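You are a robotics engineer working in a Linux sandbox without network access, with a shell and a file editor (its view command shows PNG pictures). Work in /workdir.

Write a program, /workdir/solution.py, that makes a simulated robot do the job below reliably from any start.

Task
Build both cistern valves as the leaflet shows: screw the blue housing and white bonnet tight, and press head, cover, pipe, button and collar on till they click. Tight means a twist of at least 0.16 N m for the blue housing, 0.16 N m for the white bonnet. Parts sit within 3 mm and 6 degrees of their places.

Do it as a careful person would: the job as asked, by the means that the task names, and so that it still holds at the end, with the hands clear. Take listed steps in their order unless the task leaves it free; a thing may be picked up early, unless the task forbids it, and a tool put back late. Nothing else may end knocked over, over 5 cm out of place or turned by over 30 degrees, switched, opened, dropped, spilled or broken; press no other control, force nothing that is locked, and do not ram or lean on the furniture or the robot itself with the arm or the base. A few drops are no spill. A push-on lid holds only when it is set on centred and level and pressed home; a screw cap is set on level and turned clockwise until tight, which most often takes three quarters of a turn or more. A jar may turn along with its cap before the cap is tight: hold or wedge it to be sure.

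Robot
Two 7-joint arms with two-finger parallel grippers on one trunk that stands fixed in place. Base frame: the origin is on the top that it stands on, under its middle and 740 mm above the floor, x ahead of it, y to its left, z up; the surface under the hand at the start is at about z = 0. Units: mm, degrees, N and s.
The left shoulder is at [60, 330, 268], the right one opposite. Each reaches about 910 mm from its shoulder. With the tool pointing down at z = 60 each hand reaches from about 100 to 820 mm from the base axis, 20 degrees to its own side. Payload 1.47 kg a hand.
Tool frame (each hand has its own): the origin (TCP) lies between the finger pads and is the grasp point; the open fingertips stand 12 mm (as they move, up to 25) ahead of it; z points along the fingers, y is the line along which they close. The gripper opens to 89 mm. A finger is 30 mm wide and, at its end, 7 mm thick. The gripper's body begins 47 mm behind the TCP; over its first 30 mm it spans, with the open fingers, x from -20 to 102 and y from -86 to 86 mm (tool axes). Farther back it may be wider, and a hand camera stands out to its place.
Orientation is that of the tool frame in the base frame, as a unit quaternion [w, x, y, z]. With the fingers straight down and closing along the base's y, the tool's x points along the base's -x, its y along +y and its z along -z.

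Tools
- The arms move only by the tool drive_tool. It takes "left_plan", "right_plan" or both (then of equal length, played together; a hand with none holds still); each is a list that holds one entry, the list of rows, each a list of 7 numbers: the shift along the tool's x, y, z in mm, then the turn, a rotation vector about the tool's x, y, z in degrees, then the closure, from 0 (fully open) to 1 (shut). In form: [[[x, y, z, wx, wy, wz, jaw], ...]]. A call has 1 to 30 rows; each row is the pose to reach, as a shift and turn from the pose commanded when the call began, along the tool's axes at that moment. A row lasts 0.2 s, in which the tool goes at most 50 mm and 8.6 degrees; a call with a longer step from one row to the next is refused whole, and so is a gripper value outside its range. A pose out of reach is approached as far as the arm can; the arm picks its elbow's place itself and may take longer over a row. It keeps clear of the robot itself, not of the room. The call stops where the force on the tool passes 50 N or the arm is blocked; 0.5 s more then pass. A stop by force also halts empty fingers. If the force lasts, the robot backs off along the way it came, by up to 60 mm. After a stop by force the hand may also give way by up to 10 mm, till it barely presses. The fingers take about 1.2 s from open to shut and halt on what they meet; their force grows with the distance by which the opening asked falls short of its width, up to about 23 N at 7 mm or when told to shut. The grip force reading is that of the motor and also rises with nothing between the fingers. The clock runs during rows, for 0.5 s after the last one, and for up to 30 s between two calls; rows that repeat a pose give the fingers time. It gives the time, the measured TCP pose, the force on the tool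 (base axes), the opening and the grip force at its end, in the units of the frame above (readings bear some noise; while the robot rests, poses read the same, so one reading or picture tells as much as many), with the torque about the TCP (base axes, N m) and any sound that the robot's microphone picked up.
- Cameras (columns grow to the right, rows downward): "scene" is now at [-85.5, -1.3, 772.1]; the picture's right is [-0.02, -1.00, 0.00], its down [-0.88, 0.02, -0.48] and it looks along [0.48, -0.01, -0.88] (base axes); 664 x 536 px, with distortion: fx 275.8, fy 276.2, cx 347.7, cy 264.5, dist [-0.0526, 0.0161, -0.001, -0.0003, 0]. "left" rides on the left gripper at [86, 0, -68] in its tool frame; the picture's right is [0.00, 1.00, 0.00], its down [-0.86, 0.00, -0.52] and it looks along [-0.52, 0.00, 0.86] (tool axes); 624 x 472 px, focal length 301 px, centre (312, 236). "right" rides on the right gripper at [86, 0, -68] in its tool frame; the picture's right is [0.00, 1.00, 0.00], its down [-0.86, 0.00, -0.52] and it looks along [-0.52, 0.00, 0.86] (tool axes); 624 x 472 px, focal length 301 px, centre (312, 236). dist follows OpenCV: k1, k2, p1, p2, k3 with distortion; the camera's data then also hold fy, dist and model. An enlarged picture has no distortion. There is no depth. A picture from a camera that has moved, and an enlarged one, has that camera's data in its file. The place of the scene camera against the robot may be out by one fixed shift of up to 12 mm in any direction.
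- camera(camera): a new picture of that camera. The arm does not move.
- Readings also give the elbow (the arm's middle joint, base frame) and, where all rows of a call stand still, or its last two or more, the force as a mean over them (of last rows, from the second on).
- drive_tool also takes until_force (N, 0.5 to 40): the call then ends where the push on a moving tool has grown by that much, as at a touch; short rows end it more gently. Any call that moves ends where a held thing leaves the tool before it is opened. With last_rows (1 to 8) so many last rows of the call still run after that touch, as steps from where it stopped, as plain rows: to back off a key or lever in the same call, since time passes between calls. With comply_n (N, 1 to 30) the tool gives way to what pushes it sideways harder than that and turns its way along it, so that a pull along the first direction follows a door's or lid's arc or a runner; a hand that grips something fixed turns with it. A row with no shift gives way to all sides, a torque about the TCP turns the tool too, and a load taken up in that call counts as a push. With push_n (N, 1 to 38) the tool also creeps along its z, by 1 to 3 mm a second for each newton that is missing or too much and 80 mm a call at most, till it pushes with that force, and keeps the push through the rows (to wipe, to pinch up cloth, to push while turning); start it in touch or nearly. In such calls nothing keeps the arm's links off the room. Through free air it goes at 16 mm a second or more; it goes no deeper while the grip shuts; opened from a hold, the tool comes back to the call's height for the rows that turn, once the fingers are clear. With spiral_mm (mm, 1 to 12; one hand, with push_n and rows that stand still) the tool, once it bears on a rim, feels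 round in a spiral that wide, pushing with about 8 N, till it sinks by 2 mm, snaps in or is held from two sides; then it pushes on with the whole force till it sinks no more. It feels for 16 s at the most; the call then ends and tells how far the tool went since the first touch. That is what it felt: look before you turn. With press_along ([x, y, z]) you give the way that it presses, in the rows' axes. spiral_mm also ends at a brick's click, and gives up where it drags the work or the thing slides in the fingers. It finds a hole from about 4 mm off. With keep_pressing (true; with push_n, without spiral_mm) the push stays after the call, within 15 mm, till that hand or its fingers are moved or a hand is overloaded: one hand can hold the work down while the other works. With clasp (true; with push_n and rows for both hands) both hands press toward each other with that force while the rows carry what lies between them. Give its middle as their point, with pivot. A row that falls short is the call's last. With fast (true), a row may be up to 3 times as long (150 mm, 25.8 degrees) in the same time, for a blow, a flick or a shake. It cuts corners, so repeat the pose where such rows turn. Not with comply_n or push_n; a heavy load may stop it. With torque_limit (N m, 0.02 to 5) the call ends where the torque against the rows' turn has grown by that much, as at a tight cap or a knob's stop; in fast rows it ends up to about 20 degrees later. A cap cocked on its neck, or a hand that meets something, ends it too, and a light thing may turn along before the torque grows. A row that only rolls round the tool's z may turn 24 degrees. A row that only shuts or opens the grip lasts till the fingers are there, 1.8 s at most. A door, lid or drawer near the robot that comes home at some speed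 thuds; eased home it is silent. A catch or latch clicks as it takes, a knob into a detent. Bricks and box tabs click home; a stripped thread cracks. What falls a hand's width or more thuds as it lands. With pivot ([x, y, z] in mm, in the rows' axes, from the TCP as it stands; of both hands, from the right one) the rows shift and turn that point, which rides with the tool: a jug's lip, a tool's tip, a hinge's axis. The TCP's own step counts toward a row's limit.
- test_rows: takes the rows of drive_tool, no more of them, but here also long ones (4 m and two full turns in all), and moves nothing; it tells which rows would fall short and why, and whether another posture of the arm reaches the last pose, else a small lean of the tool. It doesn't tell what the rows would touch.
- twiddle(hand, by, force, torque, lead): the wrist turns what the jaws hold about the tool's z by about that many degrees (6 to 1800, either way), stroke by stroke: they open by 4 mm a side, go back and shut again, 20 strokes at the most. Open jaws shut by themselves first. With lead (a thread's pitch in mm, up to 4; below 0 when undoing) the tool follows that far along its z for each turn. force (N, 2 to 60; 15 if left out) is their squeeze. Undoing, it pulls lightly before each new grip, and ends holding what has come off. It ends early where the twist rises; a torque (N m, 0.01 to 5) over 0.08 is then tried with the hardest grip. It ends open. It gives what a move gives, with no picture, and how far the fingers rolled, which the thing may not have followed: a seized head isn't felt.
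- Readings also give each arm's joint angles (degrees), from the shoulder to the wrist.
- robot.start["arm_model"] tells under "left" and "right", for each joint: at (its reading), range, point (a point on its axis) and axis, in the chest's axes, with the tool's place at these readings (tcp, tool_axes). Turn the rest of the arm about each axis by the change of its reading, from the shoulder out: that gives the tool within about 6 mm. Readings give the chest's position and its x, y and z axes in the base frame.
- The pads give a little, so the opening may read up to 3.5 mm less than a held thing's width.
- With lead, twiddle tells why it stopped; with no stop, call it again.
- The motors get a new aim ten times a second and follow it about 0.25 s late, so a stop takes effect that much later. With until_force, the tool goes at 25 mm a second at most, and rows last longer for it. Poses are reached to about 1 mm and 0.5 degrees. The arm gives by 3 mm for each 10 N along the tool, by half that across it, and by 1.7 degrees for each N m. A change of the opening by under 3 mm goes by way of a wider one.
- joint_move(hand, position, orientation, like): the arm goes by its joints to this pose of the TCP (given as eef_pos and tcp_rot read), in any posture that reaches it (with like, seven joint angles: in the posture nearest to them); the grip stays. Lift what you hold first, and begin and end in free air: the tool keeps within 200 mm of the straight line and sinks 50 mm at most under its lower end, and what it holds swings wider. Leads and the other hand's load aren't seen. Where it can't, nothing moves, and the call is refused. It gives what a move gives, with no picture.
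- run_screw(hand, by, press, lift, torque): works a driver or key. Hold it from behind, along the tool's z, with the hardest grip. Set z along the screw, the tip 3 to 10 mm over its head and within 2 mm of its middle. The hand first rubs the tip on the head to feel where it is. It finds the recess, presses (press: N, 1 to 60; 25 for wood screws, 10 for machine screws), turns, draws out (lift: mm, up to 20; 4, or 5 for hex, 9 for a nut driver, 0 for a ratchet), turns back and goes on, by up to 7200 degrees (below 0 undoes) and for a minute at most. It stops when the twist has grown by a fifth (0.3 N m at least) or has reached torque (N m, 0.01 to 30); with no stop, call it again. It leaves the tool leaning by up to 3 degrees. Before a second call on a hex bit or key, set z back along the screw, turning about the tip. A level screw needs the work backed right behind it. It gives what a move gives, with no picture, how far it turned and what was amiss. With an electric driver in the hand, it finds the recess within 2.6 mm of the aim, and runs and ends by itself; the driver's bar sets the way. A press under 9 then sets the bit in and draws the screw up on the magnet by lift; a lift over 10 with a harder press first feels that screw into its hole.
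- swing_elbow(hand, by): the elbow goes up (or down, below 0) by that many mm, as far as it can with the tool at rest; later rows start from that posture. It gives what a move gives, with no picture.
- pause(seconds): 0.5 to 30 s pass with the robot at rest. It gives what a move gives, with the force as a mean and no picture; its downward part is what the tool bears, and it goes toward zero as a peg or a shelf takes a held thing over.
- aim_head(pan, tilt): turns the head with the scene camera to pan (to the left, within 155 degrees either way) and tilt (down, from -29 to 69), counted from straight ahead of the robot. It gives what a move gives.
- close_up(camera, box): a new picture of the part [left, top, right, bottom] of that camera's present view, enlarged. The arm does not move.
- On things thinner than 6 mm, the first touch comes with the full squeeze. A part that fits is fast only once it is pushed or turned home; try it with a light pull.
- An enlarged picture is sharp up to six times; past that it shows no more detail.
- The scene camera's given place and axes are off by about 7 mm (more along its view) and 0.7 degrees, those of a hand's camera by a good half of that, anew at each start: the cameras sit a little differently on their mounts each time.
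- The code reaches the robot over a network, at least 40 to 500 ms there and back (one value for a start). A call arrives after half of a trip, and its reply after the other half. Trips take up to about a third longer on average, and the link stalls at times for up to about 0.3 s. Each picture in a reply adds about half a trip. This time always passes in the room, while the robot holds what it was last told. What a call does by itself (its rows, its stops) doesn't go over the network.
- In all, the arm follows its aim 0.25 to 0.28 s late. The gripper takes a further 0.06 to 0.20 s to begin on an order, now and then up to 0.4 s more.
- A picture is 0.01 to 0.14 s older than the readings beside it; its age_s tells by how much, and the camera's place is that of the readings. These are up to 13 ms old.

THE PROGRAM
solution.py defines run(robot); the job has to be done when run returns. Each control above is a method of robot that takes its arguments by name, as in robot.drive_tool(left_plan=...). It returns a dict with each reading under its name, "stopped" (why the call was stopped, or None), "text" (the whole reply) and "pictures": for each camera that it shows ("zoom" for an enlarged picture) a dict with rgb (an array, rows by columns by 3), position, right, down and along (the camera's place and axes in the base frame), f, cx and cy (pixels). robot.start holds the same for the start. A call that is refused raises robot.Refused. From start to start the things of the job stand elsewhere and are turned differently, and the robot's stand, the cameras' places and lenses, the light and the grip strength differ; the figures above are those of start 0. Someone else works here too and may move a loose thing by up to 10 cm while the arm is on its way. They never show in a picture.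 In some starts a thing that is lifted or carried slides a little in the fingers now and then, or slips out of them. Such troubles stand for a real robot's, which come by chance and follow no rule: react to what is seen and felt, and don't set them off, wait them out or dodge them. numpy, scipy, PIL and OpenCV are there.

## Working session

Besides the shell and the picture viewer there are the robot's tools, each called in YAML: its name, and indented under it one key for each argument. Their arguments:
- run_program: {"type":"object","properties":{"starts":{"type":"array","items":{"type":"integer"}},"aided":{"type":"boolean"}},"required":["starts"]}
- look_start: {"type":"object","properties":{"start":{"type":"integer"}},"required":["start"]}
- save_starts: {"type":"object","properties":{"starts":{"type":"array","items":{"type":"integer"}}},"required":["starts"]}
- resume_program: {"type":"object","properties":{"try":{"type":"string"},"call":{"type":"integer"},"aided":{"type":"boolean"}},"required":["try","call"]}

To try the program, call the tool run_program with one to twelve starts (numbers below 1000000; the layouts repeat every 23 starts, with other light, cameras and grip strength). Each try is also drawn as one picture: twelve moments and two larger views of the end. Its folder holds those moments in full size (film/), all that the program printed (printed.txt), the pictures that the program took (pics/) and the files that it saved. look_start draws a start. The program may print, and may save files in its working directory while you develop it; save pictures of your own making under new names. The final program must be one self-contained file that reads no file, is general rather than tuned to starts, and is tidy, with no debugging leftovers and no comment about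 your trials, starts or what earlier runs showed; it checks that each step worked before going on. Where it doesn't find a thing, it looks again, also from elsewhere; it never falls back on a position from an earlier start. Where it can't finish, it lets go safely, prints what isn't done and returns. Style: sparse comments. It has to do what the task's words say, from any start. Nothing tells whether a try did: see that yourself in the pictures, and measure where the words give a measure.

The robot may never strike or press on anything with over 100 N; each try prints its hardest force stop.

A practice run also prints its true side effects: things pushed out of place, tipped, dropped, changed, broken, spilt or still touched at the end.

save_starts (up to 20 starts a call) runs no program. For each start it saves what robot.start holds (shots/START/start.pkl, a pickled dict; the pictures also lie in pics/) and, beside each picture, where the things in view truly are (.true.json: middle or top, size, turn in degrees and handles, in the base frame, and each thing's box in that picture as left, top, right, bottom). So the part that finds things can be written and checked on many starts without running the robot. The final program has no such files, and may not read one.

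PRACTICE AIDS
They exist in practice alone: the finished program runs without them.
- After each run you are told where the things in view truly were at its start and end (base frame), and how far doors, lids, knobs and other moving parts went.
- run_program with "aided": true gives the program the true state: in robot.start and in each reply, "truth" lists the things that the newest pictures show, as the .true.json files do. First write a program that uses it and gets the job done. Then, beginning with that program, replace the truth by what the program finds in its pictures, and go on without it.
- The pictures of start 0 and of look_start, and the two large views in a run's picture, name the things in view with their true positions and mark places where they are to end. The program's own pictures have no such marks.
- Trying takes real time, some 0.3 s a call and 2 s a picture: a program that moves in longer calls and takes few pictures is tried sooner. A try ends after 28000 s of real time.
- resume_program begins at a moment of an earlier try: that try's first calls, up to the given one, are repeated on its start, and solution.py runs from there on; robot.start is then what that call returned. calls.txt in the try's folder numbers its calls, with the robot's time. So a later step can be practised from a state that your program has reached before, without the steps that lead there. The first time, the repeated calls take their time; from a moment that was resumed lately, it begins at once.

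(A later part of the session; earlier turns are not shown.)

run_program:
  starts: [16,17,18,19,30,33]
  aided: true

```text
start 16: the program ran to its end; ended at 1875 s after 1155 calls; force stops 0; side effects: none; picture: runs/021_start16/film.png
truly, at the start (base frame, mm): black flush seal middle [403.0, 110.0, 5.0], turned 148.0 degrees; white piston middle [204.0, -67.0, 44.0], turned -145.0 degrees; yellow float middle [322.0, 211.0, 15.0], turned 125.0 degrees; orange push rod middle [420.0, -172.0, 59.0], turned -90.0 degrees; button spring middle [519.0, -86.0, 11.0], turned 173.0 degrees; teal float middle [357.0, -504.0, 23.0], turned -130.0 degrees; brass strainer middle [365.0, 25.0, 17.0], turned -98.0 degrees; red diaphragm middle [517.0, -37.0, 5.0], turned 26.0 degrees; blue housing middle [487.0, 169.0, 59.0], turned 12.0 degrees; grey valve head middle [191.0, 77.0, 15.0], turned 88.0 degrees; chrome push button middle [200.0, 1.0, 9.0], turned -126.0 degrees; button collar middle [207.0, 203.0, 21.0], turned 46.0 degrees; white bonnet middle [222.0, -204.0, 23.0], turned 18.0 degrees; green cover middle [219.0, -297.0, 9.0], turned -135.0 degrees; purple refill pipe middle [303.0, -276.0, 30.0], turned -3.0 degrees; leaflet middle [668.0, 23.0, 133.0], turned -92.0 degrees
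truly, at the end (base frame, mm): teal float middle [295.0, -145.0, 83.0], turned -59.0 degrees; blue housing middle [295.0, -40.0, 89.0], turned -120.0 degrees; grey valve head middle [295.0, -40.0, 155.0], turned 93.0 degrees; chrome push button middle [296.0, -40.0, 202.0], turned -38.0 degrees; button collar middle [295.0, -40.0, 181.0], turned 24.0 degrees; white bonnet middle [295.0, -145.0, 156.0], turned 25.0 degrees; green cover middle [295.0, -145.0, 178.0], turned 113.0 degrees; purple refill pipe middle [295.0, -200.0, 60.0], turned -118.0 degrees
0 undone

start 17: the program ran to its end; ended at 662 s after 485 calls; force stops 0; side effects: none; picture: runs/021_start17/film.png
truly, at the start (base frame, mm): black flush seal middle [345.0, 481.0, 5.0], turned -126.0 degrees; white piston middle [318.0, 342.0, 44.0], turned -145.0 degrees; yellow float middle [180.0, 357.0, 15.0], turned -80.0 degrees; orange push rod middle [420.0, -72.0, 59.0], turned -90.0 degrees; button spring middle [536.0, 197.0, 11.0], turned -95.0 degrees; teal float middle [393.0, 20.0, 23.0], turned -179.0 degrees; brass strainer middle [506.0, 104.0, 17.0], turned -2.0 degrees; red diaphragm middle [239.0, -325.0, 5.0], turned -136.0 degrees; blue housing middle [322.0, 176.0, 59.0], turned 158.0 degrees; grey valve head middle [105.0, 111.0, 15.0], turned -5.0 degrees; chrome push button middle [431.0, 182.0, 9.0], turned 7.0 degrees; button collar middle [468.0, 272.0, 21.0], turned -138.0 degrees; white bonnet middle [430.0, -268.0, 23.0], turned 16.0 degrees; green cover middle [139.0, -185.0, 9.0], turned 33.0 degrees; purple refill pipe middle [231.0, -145.0, 30.0], turned -132.0 degrees; leaflet middle [682.0, -80.0, 133.0], turned -77.0 degrees
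truly, at the end (base frame, mm): black flush seal middle [295.0, 61.0, 51.0], turned 83.0 degrees; white piston middle [318.0, 342.0, 44.0], turned -145.0 degrees; yellow float middle [180.0, 357.0, 15.0], turned -80.0 degrees; orange push rod middle [420.0, -72.0, 59.0], turned -90.0 degrees; button spring middle [536.0, 197.0, 11.0], turned -95.0 degrees; teal float middle [491.0, 81.0, 27.0], turned 85.0 degrees; brass strainer middle [501.0, 127.0, 6.0], turned 23.0 degrees; red diaphragm middle [239.0, -325.0, 5.0], turned -136.0 degrees; blue housing middle [322.0, 176.0, 59.0], turned 158.0 degrees; grey valve head middle [105.0, 111.0, 15.0], turned -5.0 degrees; chrome push button middle [431.0, 182.0, 9.0], turned 7.0 degrees; button collar middle [468.0, 272.0, 21.0], turned -138.0 degrees; white bonnet middle [430.0, -268.0, 23.0], turned 16.0 degrees; green cover middle [139.0, -185.0, 9.0], turned 33.0 degrees; purple refill pipe middle [231.0, -145.0, 30.0], turned -132.0 degrees
CRASH
14 undone

start 18: the program ran to its end; ended at 1548 s after 1141 calls; force stops 0; side effects: none; picture: runs/021_start18/film.png
truly, at the start (base frame, mm): black flush seal middle [203.0, 199.0, 5.0], turned -46.0 degrees; white piston middle [281.0, 411.0, 44.0], turned 22.0 degrees; yellow float middle [382.0, 67.0, 15.0], turned -155.0 degrees; orange push rod middle [420.0, -72.0, 59.0], turned -90.0 degrees; button spring middle [317.0, 273.0, 11.0], turned -133.0 degrees; teal float middle [211.0, -216.0, 23.0], turned 102.0 degrees; brass strainer middle [462.0, 42.0, 17.0], turned 14.0 degrees; red diaphragm middle [303.0, -233.0, 5.0], turned 25.0 degrees; blue housing middle [368.0, 178.0, 59.0], turned 59.0 degrees; grey valve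 head middle [132.0, 65.0, 15.0], turned 167.0 degrees; chrome push button middle [531.0, 1.0, 9.0], turned -162.0 degrees; button collar middle [460.0, 276.0, 21.0], turned 57.0 degrees; white bonnet middle [469.0, -235.0, 23.0], turned -179.0 degrees; green cover middle [177.0, -45.0, 9.0], turned -26.0 degrees; purple refill pipe middle [334.0, -174.0, 30.0], turned -48.0 degrees; leaflet middle [683.0, 48.0, 133.0], turned -87.0 degrees
truly, at the end (base frame, mm): teal float middle [294.0, -46.0, 83.0], turned 171.0 degrees; blue housing middle [295.0, 60.0, 89.0], turned -77.0 degrees; grey valve head middle [295.0, 60.0, 155.0], turned 177.0 degrees; chrome push button middle [295.0, 60.0, 202.0], turned -176.0 degrees; button collar middle [295.0, 60.0, 181.0], turned 17.0 degrees; white bonnet middle [295.0, -45.0, 156.0], turned -56.0 degrees; green cover middle [295.0, -45.0, 178.0], turned -22.0 degrees; purple refill pipe middle [295.0, -100.0, 60.0], turned -152.0 degrees
0 undone

start 19: the program ran to its end; ended at 2050 s after 1140 calls; force stops 0; side effects: none; picture: runs/021_start19/film.png
truly, at the start (base frame, mm): black flush seal middle [138.0, 0.0, 5.0], turned -8.0 degrees; white piston middle [390.0, -37.0, 44.0], turned 155.0 degrees; yellow float middle [206.0, 198.0, 15.0], turned -22.0 degrees; orange push rod middle [420.0, -172.0, 59.0], turned -90.0 degrees; button spring middle [260.0, -267.0, 11.0], turned 121.0 degrees; teal float middle [399.0, -338.0, 23.0], turned 6.0 degrees; brass strainer middle [165.0, -167.0, 17.0], turned -103.0 degrees; red diaphragm middle [357.0, -458.0, 5.0], turned 3.0 degrees; blue housing middle [379.0, 122.0, 59.0], turned -101.0 degrees; grey valve head middle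 [235.0, 79.0, 15.0], turned 12.0 degrees; chrome push button middle [486.0, 10.0, 9.0], turned 27.0 degrees; button collar middle [273.0, 285.0, 21.0], turned 82.0 degrees; white bonnet middle [121.0, -226.0, 23.0], turned 137.0 degrees; green cover middle [223.0, -101.0, 9.0], turned 178.0 degrees; leaflet middle [664.0, -120.0, 133.0], turned -84.0 degrees
truly, at the end (base frame, mm): button spring middle [260.0, -267.0, 11.0], turned 121.0 degrees; teal float middle [294.0, -145.0, 83.0], turned 125.0 degrees; blue housing middle [295.0, -40.0, 89.0], turned -122.0 degrees; grey valve head middle [295.0, -40.0, 155.0], turned -10.0 degrees; chrome push button middle [486.0, 10.0, 9.0], turned 27.0 degrees; button collar middle [273.0, 285.0, 21.0], turned 82.0 degrees; white bonnet middle [295.0, -145.0, 156.0], turned 167.0 degrees; green cover middle [295.0, -145.0, 178.0], turned 107.0 degrees; purple refill pipe middle [295.0, -200.0, 60.0], turned 5.0 degrees; leaflet middle [675.0, -122.0, 133.0], turned -82.0 degrees
CRASH
4 undone

start 30: the program ran to its end; ended at 1240 s after 815 calls; force stops 0; side effects: none; picture: runs/021_start30/film.png
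truly, at the start (base frame, mm): black flush seal middle [367.0, 67.0, 5.0], turned 36.0 degrees; white piston middle [148.0, 214.0, 44.0], turned -86.0 degrees; yellow float middle [401.0, 140.0, 15.0], turned 76.0 degrees; orange push rod middle [420.0, -122.0, 59.0], turned -90.0 degrees; button spring middle [215.0, -145.0, 11.0], turned 153.0 degrees; teal float middle [223.0, -235.0, 23.0], turned 118.0 degrees; brass strainer middle [256.0, -379.0, 17.0], turned -34.0 degrees; red diaphragm middle [302.0, -300.0, 5.0], turned -93.0 degrees; blue housing middle [178.0, 12.0, 59.0], turned -173.0 degrees; grey valve head middle [398.0, 283.0, 15.0], turned -79.0 degrees; chrome push button middle [303.0, 374.0, 9.0], turned -107.0 degrees; button collar middle [289.0, 115.0, 21.0], turned 103.0 degrees; white bonnet middle [385.0, -287.0, 23.0], turned -139.0 degrees; green cover middle [363.0, -78.0, 9.0], turned -23.0 degrees; purple refill pipe middle [516.0, -36.0, 30.0], turned 100.0 degrees; leaflet middle [697.0, -48.0, 133.0], turned -95.0 degrees
truly, at the end (base frame, mm): orange push rod middle [296.0, 10.0, 149.0], turned -60.0 degrees; button spring middle [257.0, -69.0, 41.0], turned 104.0 degrees; teal float middle [296.0, -95.0, 83.0], turned -164.0 degrees; blue housing middle [295.0, 10.0, 89.0], turned -143.0 degrees; grey valve head middle [295.0, 10.0, 155.0], turned -119.0 degrees; chrome push button middle [303.0, 374.0, 9.0], turned -107.0 degrees; button collar middle [289.0, 115.0, 21.0], turned 103.0 degrees; white bonnet middle [295.0, -95.0, 156.0], turned -102.0 degrees; green cover middle [295.0, -95.0, 178.0], turned -133.0 degrees; purple refill pipe middle [295.0, -150.0, 60.0], turned 130.0 degrees
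3 undone

start 33: the program ran to its end; ended at 2551 s after 1421 calls; force stops 1, the hardest at 50 N; side effects: none; picture: runs/021_start33/film.png
truly, at the start (base frame, mm): black flush seal middle [323.0, 309.0, 5.0], turned 92.0 degrees; white piston middle [508.0, 108.0, 44.0], turned -60.0 degrees; yellow float middle [137.0, 140.0, 15.0], turned -105.0 degrees; orange push rod middle [420.0, -172.0, 59.0], turned -90.0 degrees; button spring middle [265.0, 221.0, 11.0], turned -135.0 degrees; teal float middle [204.0, -94.0, 23.0], turned -70.0 degrees; brass strainer middle [411.0, 36.0, 17.0], turned 171.0 degrees; red diaphragm middle [126.0, -165.0, 5.0], turned 136.0 degrees; blue housing middle [108.0, -62.0, 59.0], turned 87.0 degrees; grey valve head middle [416.0, 237.0, 15.0], turned -79.0 degrees; chrome push button middle [304.0, 43.0, 9.0], turned -122.0 degrees; button collar middle [201.0, 22.0, 21.0], turned 122.0 degrees; white bonnet middle [297.0, -379.0, 23.0], turned 87.0 degrees; green cover middle [441.0, -299.0, 9.0], turned 69.0 degrees; purple refill pipe middle [411.0, -70.0, 30.0], turned -99.0 degrees; leaflet middle [671.0, -207.0, 133.0], turned -86.0 degrees
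truly, at the end (base frame, mm): teal float middle [295.0, -145.0, 83.0], turned 180.0 degrees; blue housing middle [295.0, -40.0, 89.0], turned 96.0 degrees; grey valve head middle [295.0, -40.0, 155.0], turned -123.0 degrees; chrome push button middle [296.0, -40.0, 202.0], turned -67.0 degrees; button collar middle [295.0, -40.0, 181.0], turned -34.0 degrees; white bonnet middle [295.0, -145.0, 156.0], turned 83.0 degrees; green cover middle [295.0, -145.0, 178.0], turned 108.0 degrees; purple refill pipe middle [295.0, -200.0, 60.0], turned -65.0 degrees
0 undone
```

```bash
cd /workdir; ls; ls src dev; wc -l src/*; cat dev/sum.sh dev/lg.sh mk.sh
```

```text
dev
mk.sh
pics
runs
shots
solution.py
src
start0
dev:
awk.pkl
ba.pkl
ba.py
base0.py
calls.py
cases.py
col.py
e1.py
e2.py
e3.py
e4.py
e5.py
e6.py
e7.py
e8.py
e9.py
ed.py
epi.py
epi_020.pkl
fx.py
fx2.py
geo.py
gr.py
lg.sh
mont.py
p1.py
pic.py
rec.py
sum.sh
t1.py
t10.py
t11.py
t2.py
t3.py
t4.py
t5.py
t6.py
t7.py
t8.py
t9.py
tr.py
track_018.pkl
truth.pkl

src:
a_model.py
b_vision.py
c_arm.py
d_plan.py
e_job.py
x_drop.py
x_probe.py
x_pull.py
x_survey.py
z_dbg.py
z_rec.py
  286 src/a_model.py
  589 src/b_vision.py
  190 src/c_arm.py
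  344 src/d_plan.py
  438 src/e_job.py
   28 src/x_drop.py
   16 src/x_probe.py
    6 src/x_pull.py
   30 src/x_survey.py
   66 src/z_dbg.py
   21 src/z_rec.py
 2014 total
#!/bin/sh
for d in runs/$1_*; do [ -f $d/log.txt ] || continue; echo "== $d: $(grep -E 'heard|> step' $d/log.txt | grep -oE 'step \w+|heard: [a-z, ]*' | sed 's/step //; s/heard: /*/' | tr '\n' ' ') spirals $(grep -c spiral_mm $d/log.txt) circles $(grep -c '> circle' $d/log.txt)"; grep -E 'PRINT|Error|leant|would meet.*approached|out of reach' $d/log.txt | grep -v 'Both valves' | cut -c1-190; done
#!/bin/sh
# usage: lg.sh run from [n]
grep -E '^ *[0-9]+ +[0-9]+\.[0-9] ' runs/$1/log.txt | awk -v p="$2" '$0~p{f=1} f' | sed -e 's/[a-z]* joints allow a turn about the tool.s z of: [^]]*]//' -e '/# drive_tool *$/d' -e 's/the commanded pose.*//' -e 's/the force on the tool changed by as much as was asked/UNTIL/' | cut -c1-${4:-210} | head -${3:-60}
#!/bin/sh
cd /workdir/src
if [ "$1" = final ]; then cat a_model.py b_vision.py c_arm.py d_plan.py e_job.py > ../solution.py
else cat a_model.py b_vision.py c_arm.py d_plan.py e_job.py z_rec.py z_dbg.py $2 > ../solution.py; fi
cd .. && python3 -c "import solution" && wc -l solution.py
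```

```bash
cd /workdir; cat src/e_job.py
```

```text
# Stances as (bearing, radius, height, roll, tilt).
PARK = (50, 380, 340, 120, 0)
SURVEY = ((-40, 450, 360, 40, 15), (10, 400, 360, 20, 15), (-15, 380, 360, 105, 15),
          (30, 330, 360, 150, 15), (-45, 310, 360, 225, 15), (-20, 400, 360, 280, 15))
SECOND_SURVEY = ((35, 420, 330, 30, 20), (-10, 520, 340, 60, 20), (-35, 560, 340, 120, 20), (-60, 420, 330, 170, 20),
                 (-65, 290, 320, 260, 10), (0, 300, 320, 180, 10), (60, 300, 320, 140, 10))
TIGHT, STEPS_PER_PART = 0.22, 16
THREAD_PITCH, THREAD_LENGTH = 3.0, 9.0


class Job:
    def __init__(self, robot):
        self.link = Link(robot)
        self.arms = [Arm(self.link, name) for name in SIDE]
        self.scene = Scene([arm.base for arm in self.arms])
        self.hold, self.secured = None, set()

    # Looking

    def look(self, arm, points=None):
        """A picture from the hand camera, enlarged on the points if there are any."""
        camera, pose = self.scene.cameras[arm.name], arm.pose()
        if points is None:
            picture = self.link.call('camera', camera=arm.name)['pictures'][arm.name]
        else:
            picture = self.link.call('close_up', camera=arm.name, box=arm.frame(points))['pictures']['zoom']
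        return View(picture, camera, pose, arm.width)

    def close_look(self, arm, body, margin=12.0):
        return self.look(arm, np.concatenate([body.skin(15.0) + shift for shift in margin * np.r_[np.eye(3), -np.eye(3)]]))

    def survey(self, stances):
        views = []
        for arm in self.arms:
            self.make_way(arm)
            for stance in stances:
                way = arm.over(arm.polar(*stance), 320)
                if arm.reaches(way):
                    arm.travel(way, STROKE)
                    views.append(self.look(arm))
        return views

    def circle(self, arm, spot, height, points, beyond=-25):
        """Pictures of the points round a spot, from three sides."""
        self.make_way(arm)
        views = []
        for rolls in sorted(((30, 60, 10), (140, 110, 170), (250, 220, 285, 320)), reverse=arm.read('joint angles')[6] > -40):
            for roll in rolls:
                yaw = arm.yaw_at(spot, roll)
                p = spot * [1, 1, 0] + beyond * heading(yaw) + height * UP
                p += heading(arm.bearing(p)) * (np.clip(arm.radius(p), 260, 600) - arm.radius(p))
                way = arm.over((p + arm.way_out((p, yaw, 0)), yaw, 0), height)
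                if arm.sees(points.mean(0), way[-1]) and arm.reaches(way):
                    arm.travel(way, STROKE)
                    views.append(self.look(arm, points))
                    break
        return views

    def nearest_arm(self, point):
        return min(self.arms, key=lambda arm: abs(arm.radius(point) - 330))

    def explore(self):
        scene, views = self.scene, []
        for stances in (SURVEY, SECOND_SURVEY):
            views += self.survey(stances)
            if scene.find_fixture(views):
                break
        else:
            raise Setback('the fixture was not found')
        outline = np.concatenate([thing.skin(20.0) for thing in scene.fixture()])
        outline += 25 * unit(outline - scene.plate.middle)
        close = [view for arm in self.arms[::-1] for view in self.circle(arm, scene.plate.middle, 290, outline)]
        scene.calibrate(views + close)
        scene.find_furniture(views)
        scene.find_missing(views)
        if len(scene.parts) < len(PARTS):
            views += self.survey(SECOND_SURVEY)
            scene.find_missing(views)
        scene.calibrate(views + close)
        scene.remember(views)

    def examine(self, part, place):
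        """Takes close pictures of a place from all sides. Returns whether they show the part."""
        scene, views = self.scene, []
        region = place + (part.span + 22) * np.r_[np.eye(3), -np.eye(3)]
        scene.parts.pop(part, None)
        for arm in sorted(self.arms, key=lambda arm: arm is not self.nearest_arm(place)):
            views += self.circle(arm, place, scene.ceiling() + 50, region, beyond=50)
            if seen := scene.pose_near(part, place, views):
                scene.parts[part] = seen
            if seen or sum(view.shows(place[None], scene.things())[0] for view in views) > 2:
                break
        return part in scene.parts

    def search(self, part):
        """Looks for a part on its post and all over the table."""
        scene, examined = self.scene, []
        for stances in (SURVEY, SECOND_SURVEY):
            views = self.survey(stances)
            if scene.find_on_post(part, views):
                self.inspect(self.nearest_arm(scene.home(part).foot), part, at_hand=False)
            for place in scene.sightings(part, views)[:4]:
                if part not in scene.parts and all(apart(place, other) > 12 for other in examined):
                    examined.append(place)
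                    self.examine(part, place)
            if part in scene.parts:
                return
        raise Setback(f'the {part.name} was not found')

    def check_neighbours(self, arm, part):
        """Finds again any loose part that is no longer where it stood."""
        scene, view = self.scene, self.look(arm)
        gone = [body for other, body in scene.parts.items() if other is not part and not scene.is_started(other) and scene.denies(body, view)]
        for body in gone:
            del scene.parts[body.shape]
        for body in gone:
            self.search(body.shape)
        if gone:
            raise Setback('things have been moved')

    def inspect(self, arm, part, at_hand=True):
        """Notes where on its post the part sits, if it is there."""
        scene = self.scene
        region = np.concatenate([scene.home(part, z).skin(15.0) for z in (part.seat - 10, part.seat + 25)])
        region += 10 * unit((region - scene.home(part).foot) * [1, 1, 0])
        views = [self.look(arm, region)] if at_hand else []
        if not (views and scene.find_on_post(part, views) and scene.is_home(part)):
            views += self.circle(arm, scene.home(part).foot, scene.ceiling() + 65, region)
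            if not (views and scene.find_on_post(part, views)):
                scene.parts.pop(part, None)

    # Moving

    def park(self, arm):
        stance = arm.polar(*PARK)
        if np.linalg.norm(arm.pose()[0] - stance[0]) > 15:
            self.rise(arm)
            arm.travel(arm.over(stance, 300))
        if abs(arm.read('joint angles')[2]) > 40:
            arm.straighten()

    def make_way(self, arm):
        for other in self.arms:
            if other is not arm:
                self.park(other)
        if not self.hold:
            self.rise(arm)

    def planner(self, part, departure=None, parts=None):
        scene = self.scene if parts is None else self.scene.with_parts(parts)
        return Planner(scene, self.arms, part, self.make_way, departure)

    def rise(self, arm):
        if self.scene.plate:
            hold = self.hold if self.hold and self.hold.arm is arm else None
            climbs = self.planner(hold and hold.part).climbs(arm, arm.stance(), hold)
            if np.linalg.norm(climbs[0][-1][0] - arm.pose()[0]) > 11:
                arm.travel(climbs[0] if len(climbs) == 1 or arm.reaches(climbs[0]) else climbs[1])

    def gripping(self, hold):
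        return abs(hold.arm.width - hold.part.width + 0.8) < 3.2

    def keep(self):
        """Makes sure that the part is still between the fingers."""
        hold = self.hold
        if not self.gripping(hold):
            raise Setback(f'the {hold.part.name} has left the fingers')

    def release(self, opening):
        hold, self.hold = self.hold, None
        self.scene.parts[hold.part] = hold.body()
        hold.arm.grip(opening)

    def withdraw(self, arm, part):
        """Straight up, till the fingers are over the part and whatever it sits on."""
        body, (p, _, tilt) = self.scene.parts[part], arm.stance()
        top = max(thing.top for thing in self.scene.things() if isinstance(thing, Body) and apart(thing.middle, body.middle) < 8)
        arm.go(p + UP * max(top + 15 + hand_drop(tilt, 18) - p[2], 15))

    # Picking and placing

    def pick(self, move, planner):
        hold, scene = move.hold, self.scene
        arm, part, (p, R) = hold.arm, hold.part, pose_of(move.stance)
        body = scene.parts[part]
        arm.travel(planner.way(arm, move.climb), move.opening)
        self.check_neighbours(arm, part)
        seen = scene.confirm(body, self.close_look(arm, body, 18))
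        if not seen:
            del scene.parts[part]
            raise Setback(f'the {part.name} is not where it was')
        scene.parts[part] = seen
        if np.linalg.norm(seen.middle - body.middle) > 3.5 or angle(seen.axis, body.axis) > 6:
            raise Setback(f'the {part.name} has shifted')
        p = p + seen.middle - body.middle
        if not arm.go(p + 12 * UP, R, step=20) or not arm.go(p + 2 * UP, R, until_force=12):
            raise Setback(f'the hand met something beside the {part.name}')
        arm.go(p, R)
        arm.grip(0)
        self.hold = hold.seen_at(seen)
        del scene.parts[part]
        self.keep()
        aside = scene.plate.escape(seen.skin(3.0), 3.0)
        if aside.any() and seen.bottom < PLATE_TOP / 2 and not scene.plate.covers(seen.middle):
            # The plate's edge overhangs.
            if not arm.follow([(p + aside + rise * UP, R) for rise in (1, 1, 10, 20, 32)], until_force=12):
                raise Setback(f'the {part.name} caught on the plate')

    def check_hold(self):
        """Measures how the part sits in the fingers."""
        self.keep()
        hold = self.hold
        seen = self.scene.track(hold.body(), self.close_look(hold.arm, hold.body(), 16), hold.arm.pose()[1])
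        if seen:
            self.hold = hold.seen_at(seen)

    def carry(self, goal, climb):
        """Brings the held part over its goal. Returns the tool's pose there and the opening to let go with."""
        arm = self.hold.arm
        here = arm.pose()[0]
        departure = [shifted(stance, (here - climb[0][0]) * [1, 1, 0]) for stance in climb]
        planner = self.planner(self.hold.part, departure)
        move = planner.placing(self.hold, goal)
        if not move:
            raise Setback(f'the {self.hold.part.name} cannot be put down from this grip')
        way = planner.way(arm, move.climb, self.hold)
        low = planner.lowered(way, self.hold)
        arm.travel(low if arm.reaches(low) else way)
        self.check_hold()
        return *move.pose(self.hold), move.opening

    def set_down(self, goal, climb):
        arm, part = self.hold.arm, self.hold.part
        p, R, opening = self.carry(goal, climb)
        arm.go(p - 4 * UP, R, step=3, until_force=3)
        self.keep()
        self.release(opening)
        body = self.scene.parts[part]
        self.withdraw(arm, part)
        self.examine(part, body.middle)

    def press(self, force, way=-UP, rows=4, **options):
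        arm = self.hold.arm
        arm.still(rows, push_n=force, press_along=(arm.pose()[1].T @ way).tolist(), **options)
        self.keep()

    def lower(self, height):
        """Slides the held part down its post till its foot is at that height. It feels round only on a rim."""
        arm, part = self.hold.arm, self.hold.part
        spirals = [3, 3, 6]

        def left():
            return self.hold.body().foot[2] - height

        for _ in range(8):
            arm.go(arm.pose()[0] - (left() + 0.5) * UP, step=5, until_force=5)
            self.keep()
            stop = left()
            if stop > 2.5:
                self.press(5)
            if left() > max(stop - 3, 2.5):
                self.check_hold()
                if left() < min(7.5, part.entry - part.seat - 3):
                    return
                if not spirals:
                    break
                self.press(7, rows=1, spiral_mm=spirals.pop(0))
            if left() < -5:
                break
            if left() < 2.5:
                return
        raise Setback(f'the {part.name} did not go on')

    def click(self):
        """Presses the held part home. Where no snap is heard, a light pull tells whether it is fast."""
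        for force in (9, 13, 17):
            if 'snap' not in self.link.heard:
                self.press(force)
        height = self.hold.body().foot[2]
        if 'snap' not in self.link.heard:
            self.press(2.5, UP, rows=1)
        if self.hold.body().foot[2] < height + 3:
            self.secured.add(self.hold.part)

    def tighten(self):
        arm, part = self.hold.arm, self.hold.part
        for _ in range(4):
            reply = self.link.call('twiddle', hand=arm.name, by=720, force=20, torque=TIGHT, lead=THREAD_PITCH)
            arm.jaw = arm.closure(arm.width)
            if 'torque asked' in reply['text']:
                self.secured.add(part)
            if 'stopped' in reply['text']:
                return

    def fit(self, climb=None):
        """Puts the held part on its post (it is there already if no climb is given), makes it fast and lets go."""
        arm, part = self.hold.arm, self.hold.part
        opening = part.width + 10
        if climb:
            p, R, opening = self.carry('post', climb)
            arm.settle(p + (part.entry - part.seat + 6) * UP, R)
        self.lower(part.seat + THREAD_LENGTH * (part.joint == 'screw'))
        if part is SPRING:
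            arm.settle(arm.pose()[0] + (self.scene.home(part).foot - self.hold.body().foot) * [1, 1, 0])
        if part.joint == 'click':
            self.click()
        if part.joint == 'screw' and self.hold.square:
            self.tighten()
        self.release(max(opening, arm.width))
        self.withdraw(arm, part)
        self.inspect(arm, part)

    # The job

    def bring(self, part, goals):
        """Takes the part to the first of the goals that it can be gripped for. Returns whether there was one."""
        planner = self.planner(part)
        for goal in goals:
            if move := planner.picking(self.scene.parts[part], goal):
                self.pick(move, planner)
                self.fit(move.climb) if goal == 'post' else self.set_down(goal, move.climb)
                return True
        return False

    def clear_posts(self):
        """Moves out the parts that would be hard to reach once the posts beside them are built up."""
        scene = self.scene
        for i, part in enumerate(PARTS):
            body = scene.parts.get(part)
            if body and part is not ROD and any(apart(body.foot, scene.post(name).foot) < 95 for name in POSTS):
                built = {other: scene.home(other) for other in PARTS[:i]}
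                then = self.planner(part, parts=scene.parts | built).picking(body, 'post')
                if not then or then.cramp > 3.5:
                    now = self.planner(part).picking(body, 'stand')
                    if now and (not then or now.cramp < then.cramp - 1):
                        self.bring(part, ['stand'])

    def clear_round(self, body, goals):
        """Moves a loose neighbour that blocks the grip on a part. Returns whether there was one."""
        parts = self.scene.parts
        for other in sorted(parts.values(), key=lambda other: apart(other.middle, body.middle))[1:4]:
            if other.bottom < 2 and other.lean < 4:
                planner = self.planner(body.shape, parts={part: rest for part, rest in parts.items() if rest is not other})
                if any(planner.picking(body, goal) for goal in goals) and self.bring(other.shape, ['stand']):
                    return True
        return False

    def drag(self, body):
        """Draws a part that offers no grip into the open. Returns whether there was a way to."""
        part, planner = body.shape, self.planner(body.shape)
        if apart(body.middle, self.scene.home(part).foot) < 10 or not (plan := planner.dragging(body)):
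            return False
        move, stroke = plan
        arm, (p, R) = move.hold.arm, pose_of(move.stance)
        arm.travel(planner.way(arm, move.climb), 0)
        arm.go(p - 5 * UP, R, step=4, until_force=3)
        arm.go(arm.pose()[0] + stroke, step=4, push_n=3)
        arm.go(arm.pose()[0] + 30 * UP)
        self.examine(part, body.middle + 0.6 * stroke)
        return True

    def step(self, part):
        scene = self.scene
        if part not in scene.parts:
            return self.search(part)
        body, planner = scene.parts[part], self.planner(part)
        if scene.is_started(part) and (move := planner.picking(body, 'post', square=part.joint == 'screw')):
            self.pick(move, planner)
            return self.fit()
        can_stand = part is not ROD
        goals = ['post'] * (body.lean < 35 or not can_stand) + ['stand'] * can_stand + ['lie'] * (body.lean >= 35)
        if not (self.bring(part, goals) or self.clear_round(body, goals) or self.drag(body)):
            del scene.parts[part]
            raise Setback(f'no grip on the {part.name} was found')

    def let_go(self):
        """Sets the held part down on a free spot or, failing that, on whatever is under it."""
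        hold = self.hold
        hold.arm.still(3)
        for goal in ('stand', 'lie'):
            try:
                if self.hold and self.gripping(hold):
                    self.rise(hold.arm)
                    self.set_down(goal, [hold.arm.stance()])
            except Setback as setback:
                print(setback)
        if self.hold:
            if self.gripping(hold):
                hold.arm.go(hold.arm.pose()[0] - hold.body().bottom * UP, step=8, until_force=3)
            self.hold = None
            hold.arm.grip(hold.part.width + 10)

    def recover(self):
        """Gets the hands empty and clear after a setback."""
        if self.hold:
            self.let_go()
        for arm in self.arms:
            try:
                self.rise(arm)
            except Setback:
                arm.straighten()

    def undone(self):
        return [part for part in PARTS if not (self.scene.is_home(part) and (part.joint == 'loose' or part in self.secured))]

    def attempt(self, action, *arguments):
        try:
            action(*arguments)
        except Setback as setback:
            print(f'Setback: {setback}')
            self.recover()

    def build(self):
        self.attempt(self.clear_posts)
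        tries = dict.fromkeys(PARTS, STEPS_PER_PART)
        while (undone := self.undone()) and tries[part := undone[0]]:
            tries[part] -= 1
            self.link.heard.clear()
            self.attempt(self.step, part)
            if 'pop' in self.link.heard:
                self.secured -= {other for other in PARTS if other.joint == 'click' and other.post == part.post}

    def run(self):
        try:
            self.explore()
            self.build()
            for arm in self.arms:
                self.park(arm)
        except Setback as setback:
            print(setback)
        left = [part.name for part in self.undone()] if self.scene.plate else ['all']
        print('Not done: ' + ', '.join(left) if left else 'Both valves are built.')


def run(robot):
    Job(robot).run()
```

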